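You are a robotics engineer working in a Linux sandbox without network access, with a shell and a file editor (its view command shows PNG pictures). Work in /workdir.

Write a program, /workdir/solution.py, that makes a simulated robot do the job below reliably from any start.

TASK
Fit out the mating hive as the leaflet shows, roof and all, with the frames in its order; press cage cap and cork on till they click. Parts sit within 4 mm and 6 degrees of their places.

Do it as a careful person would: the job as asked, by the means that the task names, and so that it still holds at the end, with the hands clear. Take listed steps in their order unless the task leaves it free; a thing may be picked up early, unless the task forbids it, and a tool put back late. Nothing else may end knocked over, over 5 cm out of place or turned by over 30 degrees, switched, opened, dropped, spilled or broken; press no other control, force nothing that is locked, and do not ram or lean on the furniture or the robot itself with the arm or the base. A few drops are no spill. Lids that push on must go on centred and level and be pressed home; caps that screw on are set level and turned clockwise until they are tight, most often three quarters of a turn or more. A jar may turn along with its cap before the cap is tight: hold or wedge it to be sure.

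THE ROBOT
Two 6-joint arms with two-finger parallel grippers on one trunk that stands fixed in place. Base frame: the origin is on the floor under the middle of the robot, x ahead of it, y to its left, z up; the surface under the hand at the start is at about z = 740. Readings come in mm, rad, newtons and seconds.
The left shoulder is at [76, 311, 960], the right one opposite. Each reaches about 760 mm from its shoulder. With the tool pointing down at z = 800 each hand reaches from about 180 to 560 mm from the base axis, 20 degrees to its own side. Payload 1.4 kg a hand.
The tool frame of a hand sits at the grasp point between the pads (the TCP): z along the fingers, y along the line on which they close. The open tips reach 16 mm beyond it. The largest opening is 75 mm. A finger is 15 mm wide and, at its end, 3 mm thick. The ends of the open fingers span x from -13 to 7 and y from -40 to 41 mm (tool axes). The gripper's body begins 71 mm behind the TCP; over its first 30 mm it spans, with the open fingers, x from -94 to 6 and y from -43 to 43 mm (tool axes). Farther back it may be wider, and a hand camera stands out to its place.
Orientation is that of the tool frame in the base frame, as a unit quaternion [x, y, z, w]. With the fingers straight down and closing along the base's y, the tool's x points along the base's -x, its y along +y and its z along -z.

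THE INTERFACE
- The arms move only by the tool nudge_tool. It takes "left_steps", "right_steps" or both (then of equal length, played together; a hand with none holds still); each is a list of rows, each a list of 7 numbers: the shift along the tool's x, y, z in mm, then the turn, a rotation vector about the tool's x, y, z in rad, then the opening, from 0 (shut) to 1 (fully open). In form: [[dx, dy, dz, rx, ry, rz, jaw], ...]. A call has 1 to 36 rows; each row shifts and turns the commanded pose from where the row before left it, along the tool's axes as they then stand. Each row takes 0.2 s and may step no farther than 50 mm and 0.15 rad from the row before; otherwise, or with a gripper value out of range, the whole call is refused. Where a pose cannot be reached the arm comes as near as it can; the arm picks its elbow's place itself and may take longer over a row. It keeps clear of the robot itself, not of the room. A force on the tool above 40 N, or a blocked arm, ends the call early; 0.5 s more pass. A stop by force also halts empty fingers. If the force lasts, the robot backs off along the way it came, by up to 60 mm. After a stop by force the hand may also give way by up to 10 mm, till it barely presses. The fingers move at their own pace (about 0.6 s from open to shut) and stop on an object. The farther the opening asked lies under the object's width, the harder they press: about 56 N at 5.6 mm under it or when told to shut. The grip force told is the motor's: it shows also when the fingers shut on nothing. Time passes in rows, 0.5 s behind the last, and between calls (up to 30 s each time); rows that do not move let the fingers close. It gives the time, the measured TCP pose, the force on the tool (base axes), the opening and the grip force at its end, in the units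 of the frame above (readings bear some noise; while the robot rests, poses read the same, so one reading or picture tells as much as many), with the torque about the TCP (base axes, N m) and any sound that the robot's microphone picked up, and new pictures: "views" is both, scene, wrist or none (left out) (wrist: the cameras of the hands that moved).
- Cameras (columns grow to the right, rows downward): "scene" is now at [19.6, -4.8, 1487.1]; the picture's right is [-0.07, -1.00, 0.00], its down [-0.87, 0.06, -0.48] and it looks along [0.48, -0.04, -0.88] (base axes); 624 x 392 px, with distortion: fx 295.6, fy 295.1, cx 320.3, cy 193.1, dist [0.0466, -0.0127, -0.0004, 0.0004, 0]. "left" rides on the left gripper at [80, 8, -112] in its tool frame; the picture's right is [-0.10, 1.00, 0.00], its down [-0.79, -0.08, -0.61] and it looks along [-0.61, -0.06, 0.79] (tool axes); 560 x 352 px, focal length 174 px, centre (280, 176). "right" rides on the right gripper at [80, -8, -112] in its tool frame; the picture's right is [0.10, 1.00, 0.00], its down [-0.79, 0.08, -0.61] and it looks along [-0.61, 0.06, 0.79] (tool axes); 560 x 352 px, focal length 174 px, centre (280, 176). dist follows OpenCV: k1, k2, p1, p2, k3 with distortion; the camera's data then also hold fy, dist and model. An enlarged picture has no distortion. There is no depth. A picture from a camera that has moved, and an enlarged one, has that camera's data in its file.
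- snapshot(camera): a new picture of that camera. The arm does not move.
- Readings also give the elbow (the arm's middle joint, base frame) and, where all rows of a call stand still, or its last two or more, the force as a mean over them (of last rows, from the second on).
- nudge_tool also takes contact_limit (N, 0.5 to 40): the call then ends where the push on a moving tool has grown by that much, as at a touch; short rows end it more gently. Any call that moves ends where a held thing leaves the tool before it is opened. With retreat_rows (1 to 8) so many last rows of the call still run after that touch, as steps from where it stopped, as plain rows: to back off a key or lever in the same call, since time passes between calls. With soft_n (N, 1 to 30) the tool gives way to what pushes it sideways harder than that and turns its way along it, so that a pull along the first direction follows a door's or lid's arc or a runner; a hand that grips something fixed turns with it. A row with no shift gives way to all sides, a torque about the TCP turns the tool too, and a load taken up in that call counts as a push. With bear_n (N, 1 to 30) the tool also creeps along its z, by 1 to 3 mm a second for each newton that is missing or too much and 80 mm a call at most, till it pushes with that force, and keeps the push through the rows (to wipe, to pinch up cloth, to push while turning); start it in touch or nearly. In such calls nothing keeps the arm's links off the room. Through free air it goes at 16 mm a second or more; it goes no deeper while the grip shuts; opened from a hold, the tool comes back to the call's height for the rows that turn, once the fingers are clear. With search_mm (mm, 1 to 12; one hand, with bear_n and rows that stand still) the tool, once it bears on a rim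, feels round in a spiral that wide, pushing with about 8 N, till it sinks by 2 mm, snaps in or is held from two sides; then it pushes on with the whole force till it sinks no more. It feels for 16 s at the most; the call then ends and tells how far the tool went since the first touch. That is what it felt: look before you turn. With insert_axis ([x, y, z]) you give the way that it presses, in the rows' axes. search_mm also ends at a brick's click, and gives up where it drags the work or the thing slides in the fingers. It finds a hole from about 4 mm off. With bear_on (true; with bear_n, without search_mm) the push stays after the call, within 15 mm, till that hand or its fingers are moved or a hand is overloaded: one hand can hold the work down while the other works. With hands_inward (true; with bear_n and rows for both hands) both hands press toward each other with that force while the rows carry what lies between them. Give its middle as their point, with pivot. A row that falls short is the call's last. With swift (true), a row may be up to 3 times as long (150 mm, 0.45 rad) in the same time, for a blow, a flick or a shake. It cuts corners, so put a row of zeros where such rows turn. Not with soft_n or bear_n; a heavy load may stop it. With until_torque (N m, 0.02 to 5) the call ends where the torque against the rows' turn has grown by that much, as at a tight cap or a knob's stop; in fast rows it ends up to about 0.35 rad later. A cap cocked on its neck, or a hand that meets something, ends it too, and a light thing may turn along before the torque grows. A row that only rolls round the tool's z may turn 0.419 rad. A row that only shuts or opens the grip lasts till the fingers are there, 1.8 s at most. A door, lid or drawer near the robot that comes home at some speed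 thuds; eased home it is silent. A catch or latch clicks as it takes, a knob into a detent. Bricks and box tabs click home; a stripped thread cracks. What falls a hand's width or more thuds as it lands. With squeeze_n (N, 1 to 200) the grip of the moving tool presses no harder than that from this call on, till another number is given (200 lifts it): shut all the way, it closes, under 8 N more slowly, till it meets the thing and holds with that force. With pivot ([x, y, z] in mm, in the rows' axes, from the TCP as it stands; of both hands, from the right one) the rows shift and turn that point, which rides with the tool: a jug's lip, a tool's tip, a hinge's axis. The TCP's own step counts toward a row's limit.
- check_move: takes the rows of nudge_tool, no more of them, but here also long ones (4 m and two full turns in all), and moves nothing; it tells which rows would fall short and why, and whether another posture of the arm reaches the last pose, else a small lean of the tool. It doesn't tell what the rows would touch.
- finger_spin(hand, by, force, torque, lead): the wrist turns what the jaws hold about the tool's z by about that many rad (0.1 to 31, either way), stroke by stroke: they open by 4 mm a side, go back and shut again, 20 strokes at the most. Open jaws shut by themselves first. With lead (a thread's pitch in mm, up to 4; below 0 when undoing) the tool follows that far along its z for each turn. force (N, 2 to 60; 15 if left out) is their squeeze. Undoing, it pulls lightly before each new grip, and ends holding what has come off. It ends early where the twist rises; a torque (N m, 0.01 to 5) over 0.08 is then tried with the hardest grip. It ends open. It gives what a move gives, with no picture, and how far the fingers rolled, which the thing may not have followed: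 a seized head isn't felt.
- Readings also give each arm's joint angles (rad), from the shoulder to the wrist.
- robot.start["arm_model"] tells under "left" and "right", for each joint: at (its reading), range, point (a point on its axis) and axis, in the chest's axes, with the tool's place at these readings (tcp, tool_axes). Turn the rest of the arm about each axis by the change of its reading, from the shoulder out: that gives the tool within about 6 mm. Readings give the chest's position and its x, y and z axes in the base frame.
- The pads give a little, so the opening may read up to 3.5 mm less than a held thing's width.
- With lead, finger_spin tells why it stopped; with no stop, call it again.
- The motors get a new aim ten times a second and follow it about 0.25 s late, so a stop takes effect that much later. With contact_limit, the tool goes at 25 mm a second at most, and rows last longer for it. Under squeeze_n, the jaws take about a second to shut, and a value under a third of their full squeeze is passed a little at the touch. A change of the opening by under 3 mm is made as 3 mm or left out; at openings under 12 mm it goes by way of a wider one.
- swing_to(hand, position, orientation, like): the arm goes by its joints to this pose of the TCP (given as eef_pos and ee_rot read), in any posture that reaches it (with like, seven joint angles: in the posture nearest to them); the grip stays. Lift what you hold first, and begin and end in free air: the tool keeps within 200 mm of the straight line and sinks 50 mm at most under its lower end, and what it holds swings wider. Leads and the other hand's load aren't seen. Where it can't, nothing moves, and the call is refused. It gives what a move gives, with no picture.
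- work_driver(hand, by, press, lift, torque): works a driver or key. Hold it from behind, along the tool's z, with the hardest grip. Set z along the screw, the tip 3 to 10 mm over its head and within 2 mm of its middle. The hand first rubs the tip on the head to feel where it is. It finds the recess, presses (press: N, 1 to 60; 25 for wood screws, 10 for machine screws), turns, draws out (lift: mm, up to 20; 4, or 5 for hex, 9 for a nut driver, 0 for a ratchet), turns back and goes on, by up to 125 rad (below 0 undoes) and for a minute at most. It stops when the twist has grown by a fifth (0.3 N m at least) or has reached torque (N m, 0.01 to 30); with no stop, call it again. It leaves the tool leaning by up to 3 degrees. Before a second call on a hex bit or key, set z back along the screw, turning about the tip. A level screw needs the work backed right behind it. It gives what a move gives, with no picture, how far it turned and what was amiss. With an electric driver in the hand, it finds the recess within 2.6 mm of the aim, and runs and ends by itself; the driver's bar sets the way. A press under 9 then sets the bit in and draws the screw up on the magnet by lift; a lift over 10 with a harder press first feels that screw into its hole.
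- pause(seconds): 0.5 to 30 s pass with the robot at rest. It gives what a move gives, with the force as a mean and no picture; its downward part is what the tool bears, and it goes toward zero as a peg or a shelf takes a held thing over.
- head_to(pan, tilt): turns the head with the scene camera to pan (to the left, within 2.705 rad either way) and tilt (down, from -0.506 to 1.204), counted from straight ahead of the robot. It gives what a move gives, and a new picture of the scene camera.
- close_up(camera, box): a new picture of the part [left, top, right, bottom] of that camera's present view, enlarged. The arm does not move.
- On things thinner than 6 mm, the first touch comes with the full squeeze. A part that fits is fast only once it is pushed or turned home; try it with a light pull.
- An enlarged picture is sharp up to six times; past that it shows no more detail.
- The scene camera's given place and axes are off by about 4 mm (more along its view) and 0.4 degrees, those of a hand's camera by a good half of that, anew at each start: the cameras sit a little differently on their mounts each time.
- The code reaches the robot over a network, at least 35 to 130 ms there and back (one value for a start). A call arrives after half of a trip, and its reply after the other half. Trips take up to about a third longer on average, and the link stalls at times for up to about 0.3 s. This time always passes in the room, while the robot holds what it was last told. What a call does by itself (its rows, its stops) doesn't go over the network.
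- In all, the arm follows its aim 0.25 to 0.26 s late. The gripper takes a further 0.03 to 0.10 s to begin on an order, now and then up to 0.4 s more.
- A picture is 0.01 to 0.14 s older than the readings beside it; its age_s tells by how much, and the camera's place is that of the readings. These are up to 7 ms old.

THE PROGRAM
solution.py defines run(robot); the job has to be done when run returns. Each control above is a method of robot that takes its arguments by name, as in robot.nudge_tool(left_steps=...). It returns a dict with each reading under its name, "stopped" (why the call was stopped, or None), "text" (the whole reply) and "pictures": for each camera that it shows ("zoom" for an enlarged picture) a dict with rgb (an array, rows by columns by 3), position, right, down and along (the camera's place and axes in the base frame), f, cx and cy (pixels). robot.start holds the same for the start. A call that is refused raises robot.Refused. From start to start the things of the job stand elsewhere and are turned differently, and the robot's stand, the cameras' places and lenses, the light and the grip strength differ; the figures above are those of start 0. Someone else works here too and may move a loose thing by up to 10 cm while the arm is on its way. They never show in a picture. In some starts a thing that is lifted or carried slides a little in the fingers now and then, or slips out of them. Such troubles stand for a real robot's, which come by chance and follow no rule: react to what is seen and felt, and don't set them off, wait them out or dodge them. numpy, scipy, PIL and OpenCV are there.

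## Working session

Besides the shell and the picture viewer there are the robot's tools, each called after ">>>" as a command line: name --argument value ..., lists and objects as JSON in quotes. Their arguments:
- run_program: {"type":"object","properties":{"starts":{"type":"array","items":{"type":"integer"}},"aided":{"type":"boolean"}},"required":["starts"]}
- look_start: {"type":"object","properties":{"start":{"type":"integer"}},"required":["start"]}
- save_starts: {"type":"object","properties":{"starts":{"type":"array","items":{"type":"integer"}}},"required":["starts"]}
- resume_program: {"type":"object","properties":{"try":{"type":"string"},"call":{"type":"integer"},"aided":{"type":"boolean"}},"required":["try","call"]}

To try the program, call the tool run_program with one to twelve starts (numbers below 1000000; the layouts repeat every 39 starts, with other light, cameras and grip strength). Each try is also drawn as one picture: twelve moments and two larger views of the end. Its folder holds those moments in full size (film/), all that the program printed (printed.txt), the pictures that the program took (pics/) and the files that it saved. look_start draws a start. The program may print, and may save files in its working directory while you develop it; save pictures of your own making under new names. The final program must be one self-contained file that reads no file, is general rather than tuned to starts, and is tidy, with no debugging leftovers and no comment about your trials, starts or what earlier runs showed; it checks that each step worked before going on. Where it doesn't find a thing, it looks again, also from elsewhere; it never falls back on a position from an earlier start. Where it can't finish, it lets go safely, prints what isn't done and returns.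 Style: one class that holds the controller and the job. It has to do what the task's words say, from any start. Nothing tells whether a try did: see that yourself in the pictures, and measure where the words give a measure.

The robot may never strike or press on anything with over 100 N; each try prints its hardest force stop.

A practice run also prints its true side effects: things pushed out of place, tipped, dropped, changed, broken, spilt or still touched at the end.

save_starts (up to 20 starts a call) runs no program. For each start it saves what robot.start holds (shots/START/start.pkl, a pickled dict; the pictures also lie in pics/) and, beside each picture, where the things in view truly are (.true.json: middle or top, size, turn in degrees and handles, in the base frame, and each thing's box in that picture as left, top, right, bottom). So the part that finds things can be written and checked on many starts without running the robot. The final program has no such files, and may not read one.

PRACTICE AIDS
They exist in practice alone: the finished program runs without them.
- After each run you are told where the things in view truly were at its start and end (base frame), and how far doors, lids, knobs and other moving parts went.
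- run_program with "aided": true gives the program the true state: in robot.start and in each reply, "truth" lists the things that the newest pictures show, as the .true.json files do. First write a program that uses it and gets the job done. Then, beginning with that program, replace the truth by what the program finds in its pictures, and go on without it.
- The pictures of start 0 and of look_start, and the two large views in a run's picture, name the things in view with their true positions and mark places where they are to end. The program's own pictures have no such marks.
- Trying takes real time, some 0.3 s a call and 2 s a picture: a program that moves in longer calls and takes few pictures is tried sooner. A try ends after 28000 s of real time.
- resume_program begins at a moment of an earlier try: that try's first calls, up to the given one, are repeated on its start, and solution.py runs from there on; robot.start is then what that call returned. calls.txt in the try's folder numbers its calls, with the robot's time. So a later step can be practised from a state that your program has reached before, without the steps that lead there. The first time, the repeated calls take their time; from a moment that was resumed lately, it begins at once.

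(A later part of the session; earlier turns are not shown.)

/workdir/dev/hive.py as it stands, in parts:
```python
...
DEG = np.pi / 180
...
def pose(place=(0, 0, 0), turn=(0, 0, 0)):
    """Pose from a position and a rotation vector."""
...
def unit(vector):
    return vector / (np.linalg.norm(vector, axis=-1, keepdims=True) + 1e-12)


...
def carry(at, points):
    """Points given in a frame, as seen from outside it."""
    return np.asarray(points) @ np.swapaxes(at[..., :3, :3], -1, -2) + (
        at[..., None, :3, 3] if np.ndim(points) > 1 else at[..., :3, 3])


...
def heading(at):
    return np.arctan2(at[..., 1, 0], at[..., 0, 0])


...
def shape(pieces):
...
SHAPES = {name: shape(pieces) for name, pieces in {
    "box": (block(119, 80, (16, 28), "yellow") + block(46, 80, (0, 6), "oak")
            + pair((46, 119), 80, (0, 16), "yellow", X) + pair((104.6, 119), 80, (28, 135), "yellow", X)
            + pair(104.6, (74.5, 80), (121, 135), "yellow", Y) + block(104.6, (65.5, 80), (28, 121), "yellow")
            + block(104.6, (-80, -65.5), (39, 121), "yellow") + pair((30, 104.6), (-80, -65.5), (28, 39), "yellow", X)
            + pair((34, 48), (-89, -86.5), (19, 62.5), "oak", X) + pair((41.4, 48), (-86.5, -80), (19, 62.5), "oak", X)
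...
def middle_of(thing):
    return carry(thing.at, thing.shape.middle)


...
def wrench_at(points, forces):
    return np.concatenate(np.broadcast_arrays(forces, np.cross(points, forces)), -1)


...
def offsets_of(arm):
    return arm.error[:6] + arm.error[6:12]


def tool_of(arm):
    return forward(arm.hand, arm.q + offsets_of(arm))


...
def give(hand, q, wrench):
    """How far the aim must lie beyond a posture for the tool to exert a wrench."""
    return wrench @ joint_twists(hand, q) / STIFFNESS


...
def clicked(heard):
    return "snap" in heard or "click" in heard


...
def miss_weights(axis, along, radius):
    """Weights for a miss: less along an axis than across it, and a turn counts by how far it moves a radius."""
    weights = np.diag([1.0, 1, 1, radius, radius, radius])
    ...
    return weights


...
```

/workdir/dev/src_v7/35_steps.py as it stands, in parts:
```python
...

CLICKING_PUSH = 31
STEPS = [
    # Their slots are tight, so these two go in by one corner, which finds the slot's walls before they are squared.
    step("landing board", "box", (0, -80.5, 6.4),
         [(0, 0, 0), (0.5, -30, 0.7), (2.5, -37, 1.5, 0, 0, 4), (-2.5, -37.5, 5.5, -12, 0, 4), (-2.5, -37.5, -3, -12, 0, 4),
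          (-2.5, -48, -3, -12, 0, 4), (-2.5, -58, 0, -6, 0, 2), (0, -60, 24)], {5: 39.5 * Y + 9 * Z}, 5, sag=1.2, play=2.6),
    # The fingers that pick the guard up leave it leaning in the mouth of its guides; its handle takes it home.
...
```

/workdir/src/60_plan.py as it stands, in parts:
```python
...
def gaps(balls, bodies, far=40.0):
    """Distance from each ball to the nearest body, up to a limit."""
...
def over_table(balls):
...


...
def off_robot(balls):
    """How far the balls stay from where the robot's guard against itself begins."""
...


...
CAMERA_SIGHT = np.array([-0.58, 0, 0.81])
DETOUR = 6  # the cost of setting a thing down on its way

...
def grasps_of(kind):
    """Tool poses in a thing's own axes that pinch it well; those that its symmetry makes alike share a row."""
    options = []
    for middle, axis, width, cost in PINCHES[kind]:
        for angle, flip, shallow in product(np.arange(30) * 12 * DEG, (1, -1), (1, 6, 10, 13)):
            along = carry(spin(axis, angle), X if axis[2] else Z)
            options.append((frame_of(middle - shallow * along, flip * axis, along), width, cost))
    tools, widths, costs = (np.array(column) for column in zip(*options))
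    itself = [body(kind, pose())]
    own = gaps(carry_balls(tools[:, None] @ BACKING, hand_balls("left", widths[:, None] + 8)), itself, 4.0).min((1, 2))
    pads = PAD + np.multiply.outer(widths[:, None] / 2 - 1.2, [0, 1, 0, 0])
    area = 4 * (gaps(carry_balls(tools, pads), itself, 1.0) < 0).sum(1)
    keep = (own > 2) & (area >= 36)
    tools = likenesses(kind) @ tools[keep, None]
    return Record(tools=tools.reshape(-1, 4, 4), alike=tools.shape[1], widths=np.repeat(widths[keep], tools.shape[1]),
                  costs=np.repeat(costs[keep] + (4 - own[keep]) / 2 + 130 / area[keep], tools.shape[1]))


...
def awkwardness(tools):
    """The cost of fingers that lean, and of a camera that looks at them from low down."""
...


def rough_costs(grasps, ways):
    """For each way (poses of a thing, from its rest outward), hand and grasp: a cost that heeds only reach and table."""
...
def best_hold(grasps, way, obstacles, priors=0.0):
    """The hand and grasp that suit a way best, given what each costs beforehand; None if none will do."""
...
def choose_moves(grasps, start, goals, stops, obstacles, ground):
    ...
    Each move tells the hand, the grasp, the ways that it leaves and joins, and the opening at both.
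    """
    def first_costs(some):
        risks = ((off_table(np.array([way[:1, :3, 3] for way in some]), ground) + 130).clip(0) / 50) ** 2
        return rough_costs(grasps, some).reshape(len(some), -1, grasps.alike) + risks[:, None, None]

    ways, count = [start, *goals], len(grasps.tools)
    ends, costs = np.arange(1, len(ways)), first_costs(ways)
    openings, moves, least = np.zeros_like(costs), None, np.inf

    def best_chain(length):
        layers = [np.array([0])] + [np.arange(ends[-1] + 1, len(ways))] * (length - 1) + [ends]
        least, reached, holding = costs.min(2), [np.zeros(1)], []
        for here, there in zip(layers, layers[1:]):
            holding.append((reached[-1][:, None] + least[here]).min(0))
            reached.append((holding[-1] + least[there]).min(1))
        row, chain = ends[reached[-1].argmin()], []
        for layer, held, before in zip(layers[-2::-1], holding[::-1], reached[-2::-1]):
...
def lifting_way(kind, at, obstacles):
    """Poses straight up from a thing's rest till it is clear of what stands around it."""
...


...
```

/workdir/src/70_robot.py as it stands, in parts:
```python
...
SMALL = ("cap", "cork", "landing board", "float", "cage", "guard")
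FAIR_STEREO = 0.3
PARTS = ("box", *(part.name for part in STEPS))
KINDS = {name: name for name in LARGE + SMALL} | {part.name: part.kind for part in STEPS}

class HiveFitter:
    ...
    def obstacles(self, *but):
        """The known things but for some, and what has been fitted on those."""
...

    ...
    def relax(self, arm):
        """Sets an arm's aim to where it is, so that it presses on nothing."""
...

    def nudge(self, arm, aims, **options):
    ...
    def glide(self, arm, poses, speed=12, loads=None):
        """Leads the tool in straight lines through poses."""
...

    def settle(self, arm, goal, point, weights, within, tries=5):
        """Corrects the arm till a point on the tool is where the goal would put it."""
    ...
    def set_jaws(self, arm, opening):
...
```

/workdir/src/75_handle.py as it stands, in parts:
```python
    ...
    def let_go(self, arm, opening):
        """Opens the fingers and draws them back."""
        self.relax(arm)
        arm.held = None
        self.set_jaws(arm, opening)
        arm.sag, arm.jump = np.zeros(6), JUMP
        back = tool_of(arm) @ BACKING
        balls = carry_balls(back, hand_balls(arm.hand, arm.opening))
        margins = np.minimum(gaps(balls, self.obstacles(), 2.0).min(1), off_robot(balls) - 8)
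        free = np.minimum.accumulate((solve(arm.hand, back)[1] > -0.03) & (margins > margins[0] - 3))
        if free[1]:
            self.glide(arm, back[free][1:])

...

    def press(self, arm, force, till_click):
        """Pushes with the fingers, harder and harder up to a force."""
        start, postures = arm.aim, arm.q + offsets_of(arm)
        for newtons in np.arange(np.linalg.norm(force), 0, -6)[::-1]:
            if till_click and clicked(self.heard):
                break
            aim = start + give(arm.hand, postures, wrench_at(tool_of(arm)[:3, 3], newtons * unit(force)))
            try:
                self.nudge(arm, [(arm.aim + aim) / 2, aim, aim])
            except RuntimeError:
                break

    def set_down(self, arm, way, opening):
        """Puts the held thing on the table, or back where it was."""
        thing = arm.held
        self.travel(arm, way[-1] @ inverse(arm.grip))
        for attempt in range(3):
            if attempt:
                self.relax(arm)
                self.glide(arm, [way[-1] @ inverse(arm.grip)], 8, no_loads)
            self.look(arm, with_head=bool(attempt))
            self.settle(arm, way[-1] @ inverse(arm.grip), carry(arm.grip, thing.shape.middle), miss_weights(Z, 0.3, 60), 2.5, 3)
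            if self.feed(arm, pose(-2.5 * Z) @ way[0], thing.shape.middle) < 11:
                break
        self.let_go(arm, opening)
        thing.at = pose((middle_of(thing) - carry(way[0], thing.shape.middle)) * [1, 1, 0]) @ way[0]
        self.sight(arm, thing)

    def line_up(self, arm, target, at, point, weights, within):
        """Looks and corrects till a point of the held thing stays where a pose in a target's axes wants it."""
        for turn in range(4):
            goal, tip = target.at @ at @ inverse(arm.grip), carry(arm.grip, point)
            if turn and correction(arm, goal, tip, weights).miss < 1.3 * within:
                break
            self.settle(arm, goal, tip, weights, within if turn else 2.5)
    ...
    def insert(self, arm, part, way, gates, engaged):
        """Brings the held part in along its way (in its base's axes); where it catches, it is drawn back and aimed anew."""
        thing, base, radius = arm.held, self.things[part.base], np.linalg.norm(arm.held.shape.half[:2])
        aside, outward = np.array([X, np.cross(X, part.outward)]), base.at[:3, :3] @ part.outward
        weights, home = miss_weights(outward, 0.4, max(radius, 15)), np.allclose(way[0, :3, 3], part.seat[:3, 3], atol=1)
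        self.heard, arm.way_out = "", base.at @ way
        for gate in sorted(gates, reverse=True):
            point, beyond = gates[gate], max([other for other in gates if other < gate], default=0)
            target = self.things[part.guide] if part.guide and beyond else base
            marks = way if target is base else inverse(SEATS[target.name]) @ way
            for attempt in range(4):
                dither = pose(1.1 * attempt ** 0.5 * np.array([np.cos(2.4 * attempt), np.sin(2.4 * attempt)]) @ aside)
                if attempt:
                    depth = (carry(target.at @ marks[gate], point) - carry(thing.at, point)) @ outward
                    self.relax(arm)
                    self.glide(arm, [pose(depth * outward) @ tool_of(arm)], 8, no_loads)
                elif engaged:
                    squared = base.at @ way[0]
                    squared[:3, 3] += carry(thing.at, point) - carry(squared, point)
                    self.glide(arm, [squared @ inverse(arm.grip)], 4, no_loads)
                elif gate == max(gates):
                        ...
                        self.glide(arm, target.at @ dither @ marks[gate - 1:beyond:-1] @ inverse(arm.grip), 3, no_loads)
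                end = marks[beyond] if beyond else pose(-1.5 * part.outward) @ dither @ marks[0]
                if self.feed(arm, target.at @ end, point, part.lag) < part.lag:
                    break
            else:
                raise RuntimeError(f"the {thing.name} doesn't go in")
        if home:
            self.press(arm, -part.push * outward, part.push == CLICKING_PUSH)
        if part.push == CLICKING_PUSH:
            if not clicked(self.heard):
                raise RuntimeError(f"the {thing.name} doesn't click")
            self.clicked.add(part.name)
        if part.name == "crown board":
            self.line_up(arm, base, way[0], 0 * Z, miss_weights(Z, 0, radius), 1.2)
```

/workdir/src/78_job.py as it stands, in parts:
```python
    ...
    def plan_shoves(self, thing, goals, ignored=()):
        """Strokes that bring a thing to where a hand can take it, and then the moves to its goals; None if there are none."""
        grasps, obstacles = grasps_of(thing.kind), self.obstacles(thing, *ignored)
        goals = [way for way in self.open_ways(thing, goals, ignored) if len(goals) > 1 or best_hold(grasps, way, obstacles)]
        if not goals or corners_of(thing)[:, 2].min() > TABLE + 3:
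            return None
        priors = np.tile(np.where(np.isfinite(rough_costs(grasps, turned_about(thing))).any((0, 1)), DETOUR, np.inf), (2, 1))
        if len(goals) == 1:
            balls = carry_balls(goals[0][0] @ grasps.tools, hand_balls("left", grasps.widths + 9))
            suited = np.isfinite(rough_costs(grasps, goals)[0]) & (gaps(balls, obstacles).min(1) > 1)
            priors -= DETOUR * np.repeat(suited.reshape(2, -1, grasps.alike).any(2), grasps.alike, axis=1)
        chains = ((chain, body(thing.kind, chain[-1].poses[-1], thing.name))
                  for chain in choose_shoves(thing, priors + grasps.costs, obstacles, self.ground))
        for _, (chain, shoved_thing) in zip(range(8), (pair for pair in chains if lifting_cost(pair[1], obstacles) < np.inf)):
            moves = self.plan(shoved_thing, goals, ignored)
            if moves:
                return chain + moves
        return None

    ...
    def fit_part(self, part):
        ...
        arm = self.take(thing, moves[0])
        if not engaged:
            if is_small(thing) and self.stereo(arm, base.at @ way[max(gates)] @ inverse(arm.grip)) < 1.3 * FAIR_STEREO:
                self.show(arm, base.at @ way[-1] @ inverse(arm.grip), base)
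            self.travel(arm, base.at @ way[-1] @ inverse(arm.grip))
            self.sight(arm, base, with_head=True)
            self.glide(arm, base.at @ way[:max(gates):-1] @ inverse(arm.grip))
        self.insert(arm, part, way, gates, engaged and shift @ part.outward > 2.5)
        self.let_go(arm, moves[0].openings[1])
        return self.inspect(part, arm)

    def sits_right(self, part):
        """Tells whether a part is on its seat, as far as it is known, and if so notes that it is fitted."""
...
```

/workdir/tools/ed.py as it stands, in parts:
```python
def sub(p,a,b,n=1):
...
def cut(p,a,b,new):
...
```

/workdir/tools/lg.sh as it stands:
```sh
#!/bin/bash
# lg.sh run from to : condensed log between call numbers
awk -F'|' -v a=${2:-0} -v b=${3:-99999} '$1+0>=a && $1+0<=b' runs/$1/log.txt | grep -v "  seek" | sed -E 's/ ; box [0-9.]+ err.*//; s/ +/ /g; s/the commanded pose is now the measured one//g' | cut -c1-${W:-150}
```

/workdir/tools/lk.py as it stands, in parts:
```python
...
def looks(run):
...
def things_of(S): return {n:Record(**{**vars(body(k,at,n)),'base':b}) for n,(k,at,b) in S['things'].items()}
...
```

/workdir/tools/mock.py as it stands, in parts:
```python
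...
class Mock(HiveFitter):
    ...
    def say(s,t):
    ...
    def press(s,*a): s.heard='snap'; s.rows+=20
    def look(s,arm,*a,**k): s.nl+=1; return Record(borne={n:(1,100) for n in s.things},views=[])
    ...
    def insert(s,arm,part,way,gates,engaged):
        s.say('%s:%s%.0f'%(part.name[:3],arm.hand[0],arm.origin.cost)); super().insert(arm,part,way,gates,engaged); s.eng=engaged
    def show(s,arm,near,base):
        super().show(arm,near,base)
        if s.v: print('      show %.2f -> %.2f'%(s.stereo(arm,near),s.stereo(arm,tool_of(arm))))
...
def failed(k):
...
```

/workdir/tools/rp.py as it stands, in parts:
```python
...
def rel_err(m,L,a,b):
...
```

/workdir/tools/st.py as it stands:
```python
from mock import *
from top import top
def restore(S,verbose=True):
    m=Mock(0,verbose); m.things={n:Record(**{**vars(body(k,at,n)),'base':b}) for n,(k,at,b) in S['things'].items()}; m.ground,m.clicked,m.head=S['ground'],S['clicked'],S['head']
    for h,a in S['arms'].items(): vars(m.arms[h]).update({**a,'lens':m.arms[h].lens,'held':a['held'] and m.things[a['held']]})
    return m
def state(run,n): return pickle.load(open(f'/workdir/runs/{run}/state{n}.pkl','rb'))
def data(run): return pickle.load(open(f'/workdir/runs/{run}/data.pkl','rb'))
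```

View /tmp/m.png

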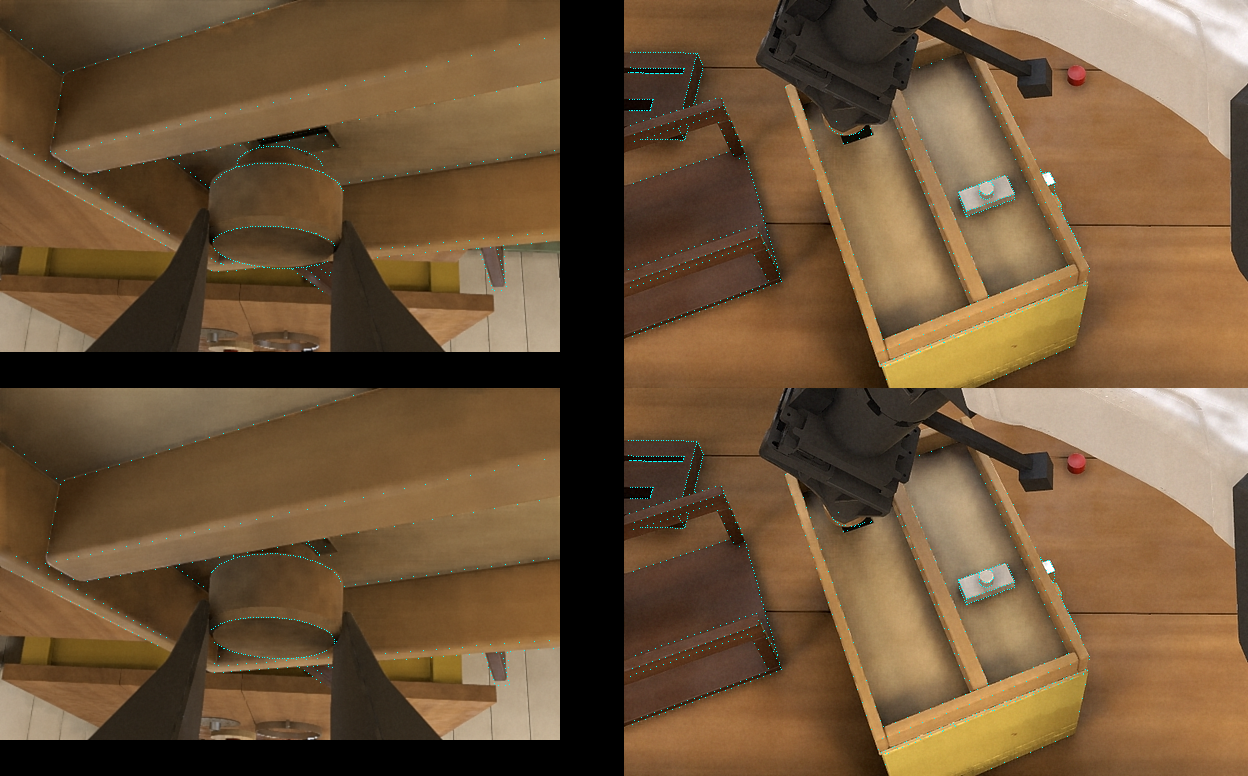

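```bash
cd /workdir/tools; export OMP_NUM_THREADS=1; cat > sig.py <<'E'
"recorded error of held small parts against their base, along the level sight of the hand camera"
from rp import *
for kind in sys.argv[1].split(','):
  for run in sys.argv[2:]:
    run=os.path.basename(run.rstrip('/')); out=[]
    for n,L in looks(run).items():
        held=L['hand'] and L['pre']['arms'][L['hand']]['held']
        if held!=kind or not L['unsure']: continue
        T=things_of(L['post']); a,b=T[held],T[L['unsure']]; e=rel_err(None,L,a,b)
        if e is None: continue
        v=L['views'][0]; s=unit(middle_of(a)-v.at[:3,3]); h=unit(s*[1,1,0])
        out.append((v.f>200,np.arcsin(-s[2])/DEG,e[0]@h,e[0]@np.cross(Z,h),e[0][2]))
    out=np.array(out)
    if len(out):
        for zoom in (0,1):
            o=out[out[:,0]==zoom]
            if len(o): print(kind,run[:3],run[9:],end=' ') if not zoom else 0; print('|',len(o),'el%.0f'%o[:,1].mean(),'along %.1f side %.1f z %.1f'%tuple(o[:,2:].mean(0)),end=' ')
        print()
E
python3 sig.py cork,cap,cage ../runs/031* ../runs/030_start{5,20,28}; cut -c1-60 /tmp/m.txt | wc -l
```

```text
cork 031 53 | 2 el34 along -0.4 side -0.7 z -0.0 | 4 el33 along -1.6 side -1.0 z 1.5 
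cork 031 54 | 6 el14 along -0.0 side 0.0 z 0.8 | 24 el12 along -1.4 side 0.2 z 1.0 
cork 031 62 | 9 el35 along 0.5 side 0.3 z 0.4 | 12 el37 along -0.6 side -0.2 z -0.1 
cork 031 63 | 2 el31 along -0.5 side 0.5 z 1.0 | 6 el38 along -0.3 side 0.0 z 1.0 
cork 031 64 | 9 el22 along 0.4 side 0.2 z 0.5 | 29 el17 along -0.7 side 0.3 z 0.7 
cork 031 65 | 2 el23 along 1.4 side 0.7 z 0.9 | 3 el34 along 0.1 side 0.0 z 0.6 
cork 031 70 | 2 el19 along -0.5 side -0.2 z 0.3 | 3 el41 along -0.7 side 0.2 z 0.7 
cork 031 74 | 2 el35 along -0.2 side 0.7 z 1.4 | 6 el44 along -1.0 side -0.5 z 1.9 
cork 030 5 | 2 el33 along -0.4 side 0.7 z 0.9 | 3 el34 along -0.3 side 0.3 z 0.6 
cork 030 20 | 2 el39 along -0.3 side 0.6 z 0.9 | 1 el45 along -1.2 side 0.2 z 0.7 
cork 030 28 | 2 el40 along -0.4 side -0.2 z 0.7 | 3 el44 along 0.5 side -0.6 z -0.1 
cap 031 53 | 2 el39 along 0.5 side 0.2 z -0.8 | 3 el45 along 0.3 side 0.2 z -0.9 
cap 031 54 | 4 el49 along 0.0 side -0.0 z -0.0 | 5 el46 along 0.1 side 0.1 z 0.6 
cap 031 62 | 2 el37 along 0.1 side -0.8 z -1.0 | 1 el46 along -0.4 side -0.8 z -1.4 
cap 031 63 | 2 el37 along -0.1 side -0.3 z -0.1 | 2 el46 along -0.9 side 0.2 z 0.2 
cap 031 64 | 2 el34 along -0.5 side -0.5 z 0.0 | 2 el45 along -0.7 side -0.3 z 1.1 
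cap 031 65 | 2 el40 along 0.2 side -0.2 z -1.1 | 2 el46 along 0.9 side -0.5 z -1.6 
cap 031 70 | 2 el35 along -0.0 side 0.4 z 0.6 | 2 el48 along -1.5 side 0.1 z 0.4 
cap 031 74 | 2 el30 along -0.3 side -0.9 z -0.3 | 2 el36 along -0.7 side -0.9 z -0.3 
cap 030 5 | 2 el40 along -0.6 side -0.6 z -0.8 | 4 el46 along 0.6 side -0.6 z -0.8 
cap 030 20 | 2 el39 along 0.1 side -0.4 z -0.7 | 1 el47 along -0.0 side -0.5 z -0.8 
cap 030 28 | 2 el21 along 0.2 side -0.0 z -0.0 | 2 el33 along 0.5 side 0.2 z -0.4 
cage 031 53 | 2 el35 along 0.9 side 0.1 z 1.6 | 1 el40 along -0.5 side 0.5 z 2.1 
cage 031 54 | 2 el31 along -0.8 side 0.3 z 1.4 | 5 el30 along 0.0 side 0.9 z 1.1 
cage 031 62 | 2 el21 along -0.5 side -0.2 z 1.1 | 2 el31 along -0.2 side -0.1 z 0.6 
cage 031 63 | 2 el39 along -1.0 side -0.0 z 1.0 | 3 el51 along 0.1 side 0.1 z 1.9 
cage 031 64 | 2 el27 along -0.0 side 1.2 z 1.6 | 3 el30 along -0.4 side 0.8 z 0.5 
cage 031 65 | 2 el41 along -0.6 side 0.3 z 0.9 | 3 el28 along -0.4 side -0.1 z 0.4 
cage 031 70 | 2 el28 along -0.0 side 1.4 z 0.9 | 3 el37 along 0.4 side 0.4 z 1.2 
cage 031 74 | 2 el30 along 0.2 side 1.4 z 1.9 | 2 el31 along 0.4 side 0.7 z 1.3 
cage 030 5 | 2 el36 along -0.4 side -0.1 z 0.8 | 2 el50 along 0.6 side -0.8 z 0.8 
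cage 030 20 | 2 el42 along -0.5 side 0.8 z 0.9 | 2 el42 along 0.2 side 0.8 z 0.2 
cage 030 28 | 2 el36 along -0.3 side 0.6 z 1.4 | 2 el40 along 0.1 side -0.1 z 1.3 
39
```

```bash
cd /workdir; f(){ W=${4:-165} tools/lg.sh $1 $2 $3 | sed -E 's/\|[0-9]+//' | grep -v "settle"; echo; }; f 031_start53 239 264; f 031_start53 300 336; f 031_start53 936 975; f 031_start64 175 186; f 031_start64 826 835; f 031_start64 1178 1186; grep -A3 "^96[0-9]|.*seek" runs/031_start53/log.txt | cut -c1-150 | head -5
```

```text
239 look l [-0.7 0.1 -0.9] 0.54 landi 0.46 rel[0.2 -4.2 -0.1] tilt 2/1 TRUE[-0.4 -80.2 6.5] y0
239 RESULT landing board False [0.3 -3.6 0.1] [0 0 0.2]
239 PINCH landing board left cost 14.4 open [40 40] tool [0 -37 26] z [7 -2 -7] at [428 -125 759]
241 look l [-0.5 0.1 -1.5] 0.55 landi 0.36 rel[0.3 -4.7 -0.1] tilt 2/1 TRUE[-0.4 -80.2 6.5] y0
243 refind landing board 0.16 [0 0 0 0 0 0] rel[0.3 -4.7 -0.1] tilt 2/1 TRUE[-0.4 -80.2 6.5] y0
245 look l [-1.2 -1.4 1.3] 0.44 landi 0.38 rel[0.2 -4.9 -0.1] tilt 2/1 TRUE[-0.4 -80.2 6.5] y0
247 refind landing board 0.28 [0 0 0 0 0 0] rel[0.2 -4.9 -0.1] tilt 2/1 TRUE[-0.4 -80.2 6.5] y0
255 opening 12.9
258 feed 3.8 [-3.7 1.3 -0.1 0 0.2 -0.6] [-5 -2 3]
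259 press [9 1 2.5 -0.8 -0.1 -0.7] [-3 -3 0] 
264 look l [-2.3 1.5 -0.2] 0.53 landi 0.45 rel[0.2 -3 -0.1] tilt 2/1 TRUE[1 -79.5 6.5] y0
264 RESULT landing board True [0.1 -1.7 0] [0 0 -1]
264 STOP guard [701 420 744]
264 PINCH guard left cost 7.8 open [30 30] tool [32 -2 49] z [7 5 -5] at [647 228 746]

305 opening 3.0
306 show
309 look l [0.6 0.5 -0.4] grip[2 0 -2 0 -1 0] 0.62 st0.67 guard 0.58 err[-0.5 1.9 0.8] tilt 12/12
312 look l [-1.2 -0.8 -0.8] grip[-1 0 -1 0 0 0] 0.59 st0.16 guard 0.45 rel[-0.1 -1.6 1.1] tilt 14/14 TRUE[-0.9 -115.2 83.5] y0
316 look l [-0.3 0.4 -2.1] grip[1 0 0 0 1 1] 0.56 st0.36 guard 0.53 rel[-0.2 -1.2 2.8] tilt 16/16 TRUE[-1.4 -86.1 66.5] y2
323 look l [-0.2 0.5 -3] grip[0 0 -1 0 0 0] 0.54 st0.29 guard 0.45 rel[0.5 -1.6 2.8] tilt 16/16 TRUE[1.7 -86.2 59.5] y2
330 look l [-1.1 -1.6 1.7] grip[-1 0 0 0 1 0] 0.55 st0.12 guard 0.51 rel[0 -1.9 3.5] tilt 19/18 TRUE[1.7 -86.2 78.5] y2
335 TROUBLE the left arm doesn't reach

936 look r [-0.3 0.8 0.1] 0.61 crown 0.60 rel[0.3 -0.9 -0.5] TRUE[-0.5 0.6 135.5] y0
936 RESULT crown board True [-0.2 -0.3 0] [0 0 -0.1]
936 STOP cage [350 -40 740]
936 PINCH cage left cost 2.4 open [44 44] tool [0 0 63] z [0 -2 -10] at [511 324 776]
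939 look l [0.2 1.3 1.1] 0.62 cage 0.65 err[-0.6 2.8 -0.5]
941 look l [0.1 0.5 2.1] 0.71 cage 0.62 err[-0.9 2.6 -0.5]
945 opening 17.1
948 look l [-0.6 1.5 -2.7] grip[1 0 0 0 -1 0] 0.49 cage 0.48 err[-1.7 1.4 -1.2] tilt 1/1
955 feed 2.0 [-1.1 0.1 2 0 0.2 0.2] [-2 2 5]
959 look l [-3 -1.7 -0.8] 0.43 cage 0.19 err[-31.9 -0.2 28.5] tilt 86/0
961 refind cage 0.13 [0 0 0 0 0 0] err[-31.9 -0.2 28.5] tilt 86/0
961 TROUBLE the cage is gone
966 SURVEY
973 STOP cage [372 -572 746]
973 PINCH cage right cost 11.5 open [60 60] tool [12 0 26] z [4 0 -9] at [379 -37 748]
975 look r [1.5 -2.8 0] 0.55 cage 0.60 err[-2.4 2.5 -0.1] tilt 86/87

175 look l [-0.8 0.8 -1] 0.61 landi 0.60 err[2 -2.2 0]
175 STOP landing board [390 -160 740]
175 PINCH landing board left cost 11.1 open [40 40] tool [-5 -30 31] z [4 0 -9] at [530 181 753]
177 look l [-1.5 1.8 0.2] 0.62 landi 0.31 err[0.7 -1.9 0]
179 refind landing board 0.22 [0 0 0 0 0 0] err[0.7 -1.9 0]
182 look l [-0.9 -2 0.2] 0.30 landi 0.05 err[0.7 -1.9 0]
184 refind landing board 0.21 [0 0 0 0 0 0] err[0.7 -1.9 0]
184 opening 39.8
184 TROUBLE the landing board is gone

830 opening 33.9
831 show
834 look r [2.1 -2 2.6] grip[1 -3 0 -6 -1 0] 0.66 st0.51 cork 0.46 rel[-0.1 -0.2 -0.6] tilt 16/15 TRUE[24.9 -29.6 212.5] y35 ; crown 0.62 rel[-0.1 -0.8 -0.5] TR
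834 TROUBLE the right arm doesn't reach

1181 opening 34.4
1182 show
1185 look r [0.8 0.6 0.9] grip[-1 -1 0 -5 2 0] 0.65 st0.61 cork 0.47 rel[-0.2 -0.4 0] tilt 23/21 TRUE[15.3 -21.2 201.5] y52 ; crown 0.61 rel[-0.4 -0.6 -0.5] TRU
1185 TROUBLE the right arm doesn't reach
```

```bash
cd /workdir; grep -E "FAIL|HIT|Trace|EDGE|UNREACH" /tmp/m.txt | cut -c1-420; echo; grep -v "FAIL" /tmp/m.txt | grep "<" | grep -o "^[0-9]* [0-9]*s\|<[a-z]*[0-9]*> [a-z]*([a-z]*" | tr '\n' ' '; for f in /tmp/m_old.txt /tmp/m.txt; do echo; grep -o "stop(\|drag(\|shove(\|draw(" $f | sort | uniq -c | tr '\n' ' '; done
```

```text
1 133s sim423 looks47 stop(float,l4) drag(box) draw(landi,r120,0) drag(box) stop(cap,r9) stop(landi,r10) stop(landi,r5) lan:r9 drag(rack) stop(cap,r4) stop(cork,r4) drag(box) drag(box) FAIL(no hand can bring the guard to its place)
11 51s sim290 looks29 <flo21> stop(landi,r4) <flo21> drag(box) stop(float,l8) drag(box) lan:r4 gua:l8 drag(rack) FAIL(no hand can bring the guard to its place)
16 143s sim282 looks30 stop(float,l5) stop(feede,l3) drag(box) draw(cage,r20,-0) stop(cage,r27) stop(cap,r5) drag(box) drag(rack) drag(box) FAIL(no hand can bring the landing board to its place)
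21 103s sim1001 looks107 stop(float,l2) stop(cork,r2) shove(guard,l60,24) <gua24> stop(landi,l20) stop(landi,l2) stop(guard,l13) HIT(table -4 glide:1930<let_go:2348) <gua25> stop(cap,r3) drag(box) stop(landi,l4) lan:l12 gua:l22 gua:r2 fou:l8 bro:l8 sec:l7 hon:l7 fee:l8 flo:l8 cro:r2 cag:l7 cor:r4 cap:r6 shove(roof,r120,-17) roo:r10
25 35s sim945 looks96 stop(feede,l1) drag(box) stop(float,l2) stop(cap,r4) drag(box) stop(landi,l14) lan:r10 stop(guard,l11) HIT(table -3 glide:1930<let_go:2348) gua:l5 gua:r2 fou:l4 bro:l3 sec:l3 hon:l4 fee:l4 flo:l4 cro:r2 cag:l7 cor:r9 cap:r5 roo:r3
36 102s sim203 looks20 stop(float,r2) stop(cork,r3) drag(box) draw(landi,r60,0) drag(box) drag(rack) FAIL(no hand can bring the landing board to its place)
38 81s sim935 looks99 stop(cork,r2) draw(landi,l120,0) shove(guard,l60,27) drag(box) stop(float,r3) stop(cage,r5) draw(landi,l40,0) stop(landi,l18) HIT(feeder -1 glide:1930<pinch:2311) lan:l12 stop(guard,l5) gua:l12 gua:r1 fou:l8 bro:l8 sec:l9 hon:l11 fee:l11 flo:r3 cro:r3 cag:r7 cor:r3 cap:r10 roo:r12

3 69s <lan33> stop(roof 9 49s <cor17> stop(float <cor17> drag(box 19 70s <gua17> stop(cork 21 103s <gua24> stop(landi <gua25> stop(cap 23 59s <gua42> stop(cage 25 35s 28 130s <lan29> stop(cage 29 65s <lan40> stop(roof 33 52s <gua31> stop(cage 38 81s 
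     59 drag(      30 draw(      56 shove(     197 stop( 
     63 drag(      29 draw(      57 shove(     206 stop( 
```

```bash
cd /workdir/tools; export OMP_NUM_THREADS=1; python3 lk.py 1.0 031_start64:177,182 031_start53:239,245; python3 - <<'E'
import cv2,numpy as np
a=cv2.imread('/tmp/m.png'); print(a.shape)
b=[cv2.imread('/tmp/f/%d.png'%k) for k in (1,11,16,36)]
cv2.imwrite('/tmp/n.png',np.concatenate([np.concatenate(b[:2],1),np.concatenate(b[2:],1)]))
E
```

```text
(1164, 1248, 3)
```

View /tmp/m.png

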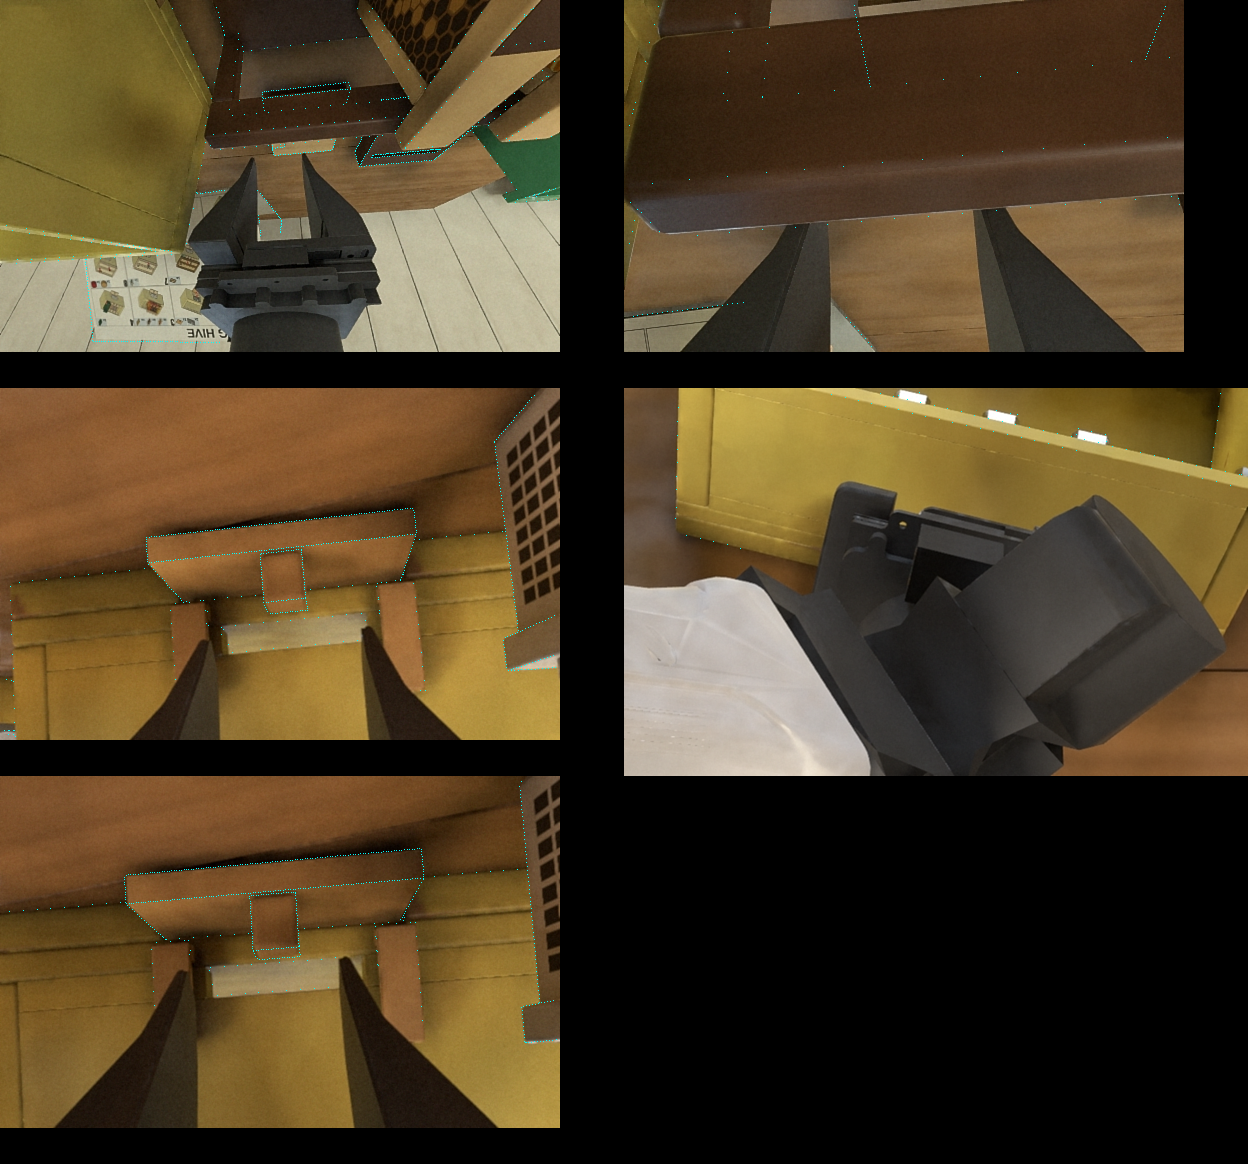

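View /tmp/n.png

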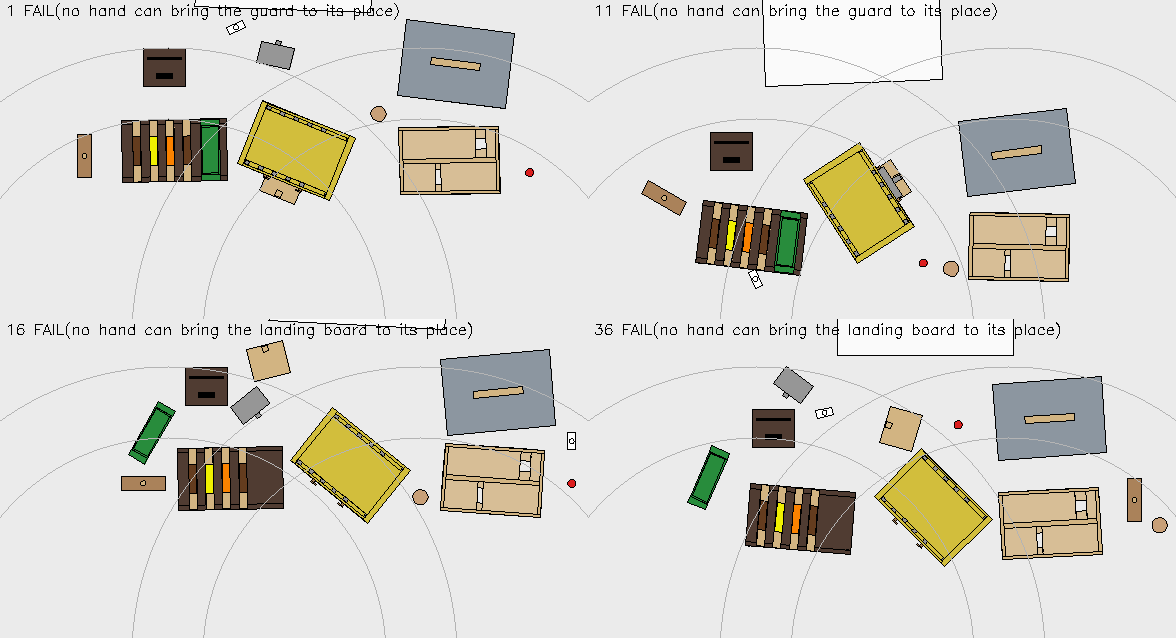

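```bash
cd /workdir; cat > /tmp/e.py <<'E'
import sys; sys.path[:0]=['/workdir/tools','/workdir']
from ed import *
cut('75_handle.py','    def press(self','    def set_down','''    def press(self, arm, force, till_click):
        """Pushes with the fingers, harder and harder up to a force; not if they slide on what they hold."""
        start, postures, height = arm.aim, arm.q + offsets_of(arm), tool_of(arm)[2, 3]
        for newtons in np.arange(np.linalg.norm(force), 0, -6)[::-1]:
            if till_click and (clicked(self.heard) or arm.held and height - tool_of(arm)[2, 3] > 6):
                break
            aim = start + give(arm.hand, postures, wrench_at(tool_of(arm)[:3, 3], newtons * unit(force)))
            try:
                self.nudge(arm, [(arm.aim + aim) / 2, aim, aim])
            except RuntimeError:
                break

    def click_home(self, arm, part):
        """Presses on the top of a part that hasn't clicked yet, with the shut fingers."""
        if not clicked(self.heard):
            self.set_jaws(arm, 0)
            tool, base = tool_of(arm), self.things[part.base]
            tip = np.array([np.clip(-45 * tool[2, 0], -4.5, 4.5), 0, 15.5])
            for height in (25, 12, 9):
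                top = carry(base.at @ part.seat, 2 * SHAPES[part.kind].middle)
                goal = pose(top + height * Z - carry(tool, tip)) @ tool
                self.glide(arm, [goal], 8)
                self.settle(arm, goal, tip, miss_weights(Z, 0.5, 10), 1.5, 3)
                if height > 10:
                    self.look(arm, unsure=base)
            self.glide(arm, [pose(-9 * Z) @ goal], 4, no_loads)
            self.press(arm, -36 * Z, True)
            self.relax(arm)
            self.glide(arm, [pose(30 * Z) @ goal])
        if not clicked(self.heard):
            raise RuntimeError(f"the {part.name} doesn't click")
        self.clicked.add(part.name)

''')
cut('75_handle.py','''        if part.push == CLICKING_PUSH:
            if not clicked''','''        if part.name == "crown board":''','')
sub('78_job.py','''        self.let_go(arm, moves[0].openings[1])
        return self.inspect''','''        self.let_go(arm, moves[0].openings[1])
        if part.push == CLICKING_PUSH:
            self.click_home(arm, part)
        return self.inspect''')
sub('35_steps.py','CLICKING_PUSH = 31','CLICKING_PUSH = 25')
sub('75_handle.py','''        aside, outward = np.array([X, np.cross(X, part.outward)]), base.at[:3, :3] @ part.outward
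''','''        outward = base.at[:3, :3] @ part.outward
        sideways = unit(np.cross(base.at[:3, :3].T @ tool_of(arm)[:3, :3] @ CAMERA_SIGHT, part.outward))
        dithers = pose(DITHERS @ [np.cross(part.outward, sideways), sideways])
''')
sub('75_handle.py','''            for attempt in range(4):
                dither = pose(1.1 * attempt ** 0.5 * np.array([np.cos(2.4 * attempt), np.sin(2.4 * attempt)]) @ aside)
''','''            for attempt, dither in enumerate(dithers):
''')
sub('70_robot.py','''FAIR_STEREO = 0.3
''','''FAIR_STEREO = 0.3
DITHERS = np.array([(0, 0), (-1.6, 0.6), (1.2, -1.1), (-2, -1.3)])  # shifts of the aim along the camera's sight and across it
''')
sub('60_plan.py','''    return Record(tools=tools.reshape(-1, 4, 4), alike=tools.shape[1],''','''    return Record(tools=tools.reshape(-1, 4, 4), alike=tools.shape[1], care=CARE.get(kind, 0),''')
sub('60_plan.py','''DETOUR = 6''','''CARE = {"cork": 3, "cage": 1.5, "cap": 1.5}  # how much more a good view counts where these are fitted
DETOUR = 6''')
sub('60_plan.py','''    openings, moves, least = np.zeros_like(costs), None, np.inf
''','''    if len(goals) == 1:
        costs[1] += np.tile(grasps.care * awkwardness(goals[0][0] @ grasps.tools), 2).reshape(costs[1].shape)
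    openings, moves, least = np.zeros_like(costs), None, np.inf
''')
# the fingers keep off the table as they draw back
sub('75_handle.py','''        margins = np.minimum(gaps(balls, self.obstacles(), 2.0).min(1), off_robot(balls) - 8)''','''        margins = np.min([gaps(balls, self.obstacles(), 2.0).min(1), off_robot(balls) - 8, over_table(balls)], axis=0)''')
sub('/workdir/dev/hooks.py','''    def show(s''','''    def click_home(s,arm,part): s.say('  click_home',clicked(s.heard)); super().click_home(arm,part)
    def thread(s,arm,path): n=s.n; super().thread(arm,path)
    def show(s''')
E
python3 /tmp/e.py; python3 build.py; cd tools; export OMP_NUM_THREADS=1; cat > /tmp/a.py <<'E'
import sys; sys.path.insert(0,'/workdir/tools')
from mock import *
def why(g,way,obs):
    c=rough_costs(g,[way])[0]; print('  rough finite',np.isfinite(c).sum(1),c.min(1).round(1))
    for name,o in (('all',obs),('none',[]),*[('-'+t.name,[x for x in obs if x is not t]) for t in obs if t.name in('box','rack','roof','crown board','landing board','parts block','guard')]):
        h=best_hold(g,way,o); print('  ',name,h and (h.hand,round(h.cost,1)),end=';')
    print()
m=failed(11); t=m.things['guard']; p=STEPS[1]; b=m.things['box']; print(b.at[:3,3],heading(b.at)/DEG)
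print('guard now'); why(grasps_of('guard'),t.at[None],m.obstacles(t))
print('seat'); why(grasps_of('guard'),b.at@np.array([p.seat,*p.way[1:5]]),m.obstacles(t))
m=failed(36); t=m.things['landing board']; p=STEPS[0]; b=m.things['box']; print(middle_of(t))
print('now'); why(grasps_of(t.kind),lifting_way(t.kind,t.at,m.obstacles(t)),m.obstacles(t))
print('seat'); why(grasps_of(t.kind),b.at@p.way,m.obstacles(t))
E
python3 /tmp/a.py
```

```text
[377.49  56.24 740.  ] 33.00000000000006
guard now
  rough finite [ 12 143] [1.9 0.7]
   all ('right', np.float64(0.7));   none ('right', np.float64(0.7));   -box ('right', np.float64(0.7));   -landing board ('right', np.float64(0.7));   -crown board ('right', np.float64(0.7));   -roof ('right', np.float64(0.7));   -rack ('right', np.float64(0.7));   -parts block ('right', np.float64(0.7));
seat
  rough finite [16 84] [3.4 1.1]
   all None;   none ('right', np.float64(1.1));   -box ('right', np.float64(1.1));   -landing board None;   -crown board None;   -roof None;   -rack None;   -parts block None;
[599.34 -43.59 753.  ]
now
  rough finite [4 4] [5.1 5.1]
   all ('left', np.float64(6.2));   none ('right', np.float64(5.1));   -box ('right', np.float64(5.1));   -guard ('left', np.float64(6.2));   -crown board ('left', np.float64(6.2));   -roof ('left', np.float64(6.2));   -rack ('left', np.float64(5.3));   -parts block ('left', np.float64(6.2));
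seat
  rough finite [41 41] [0.9 0.9]
   all ('right', np.float64(15.0));   none ('right', np.float64(1.1));   -box ('right', np.float64(1.1));   -guard ('right', np.float64(15.0));   -crown board ('right', np.float64(15.0));   -roof ('right', np.float64(15.0));   -rack ('right', np.float64(15.0));   -parts block ('right', np.float64(15.0));
```

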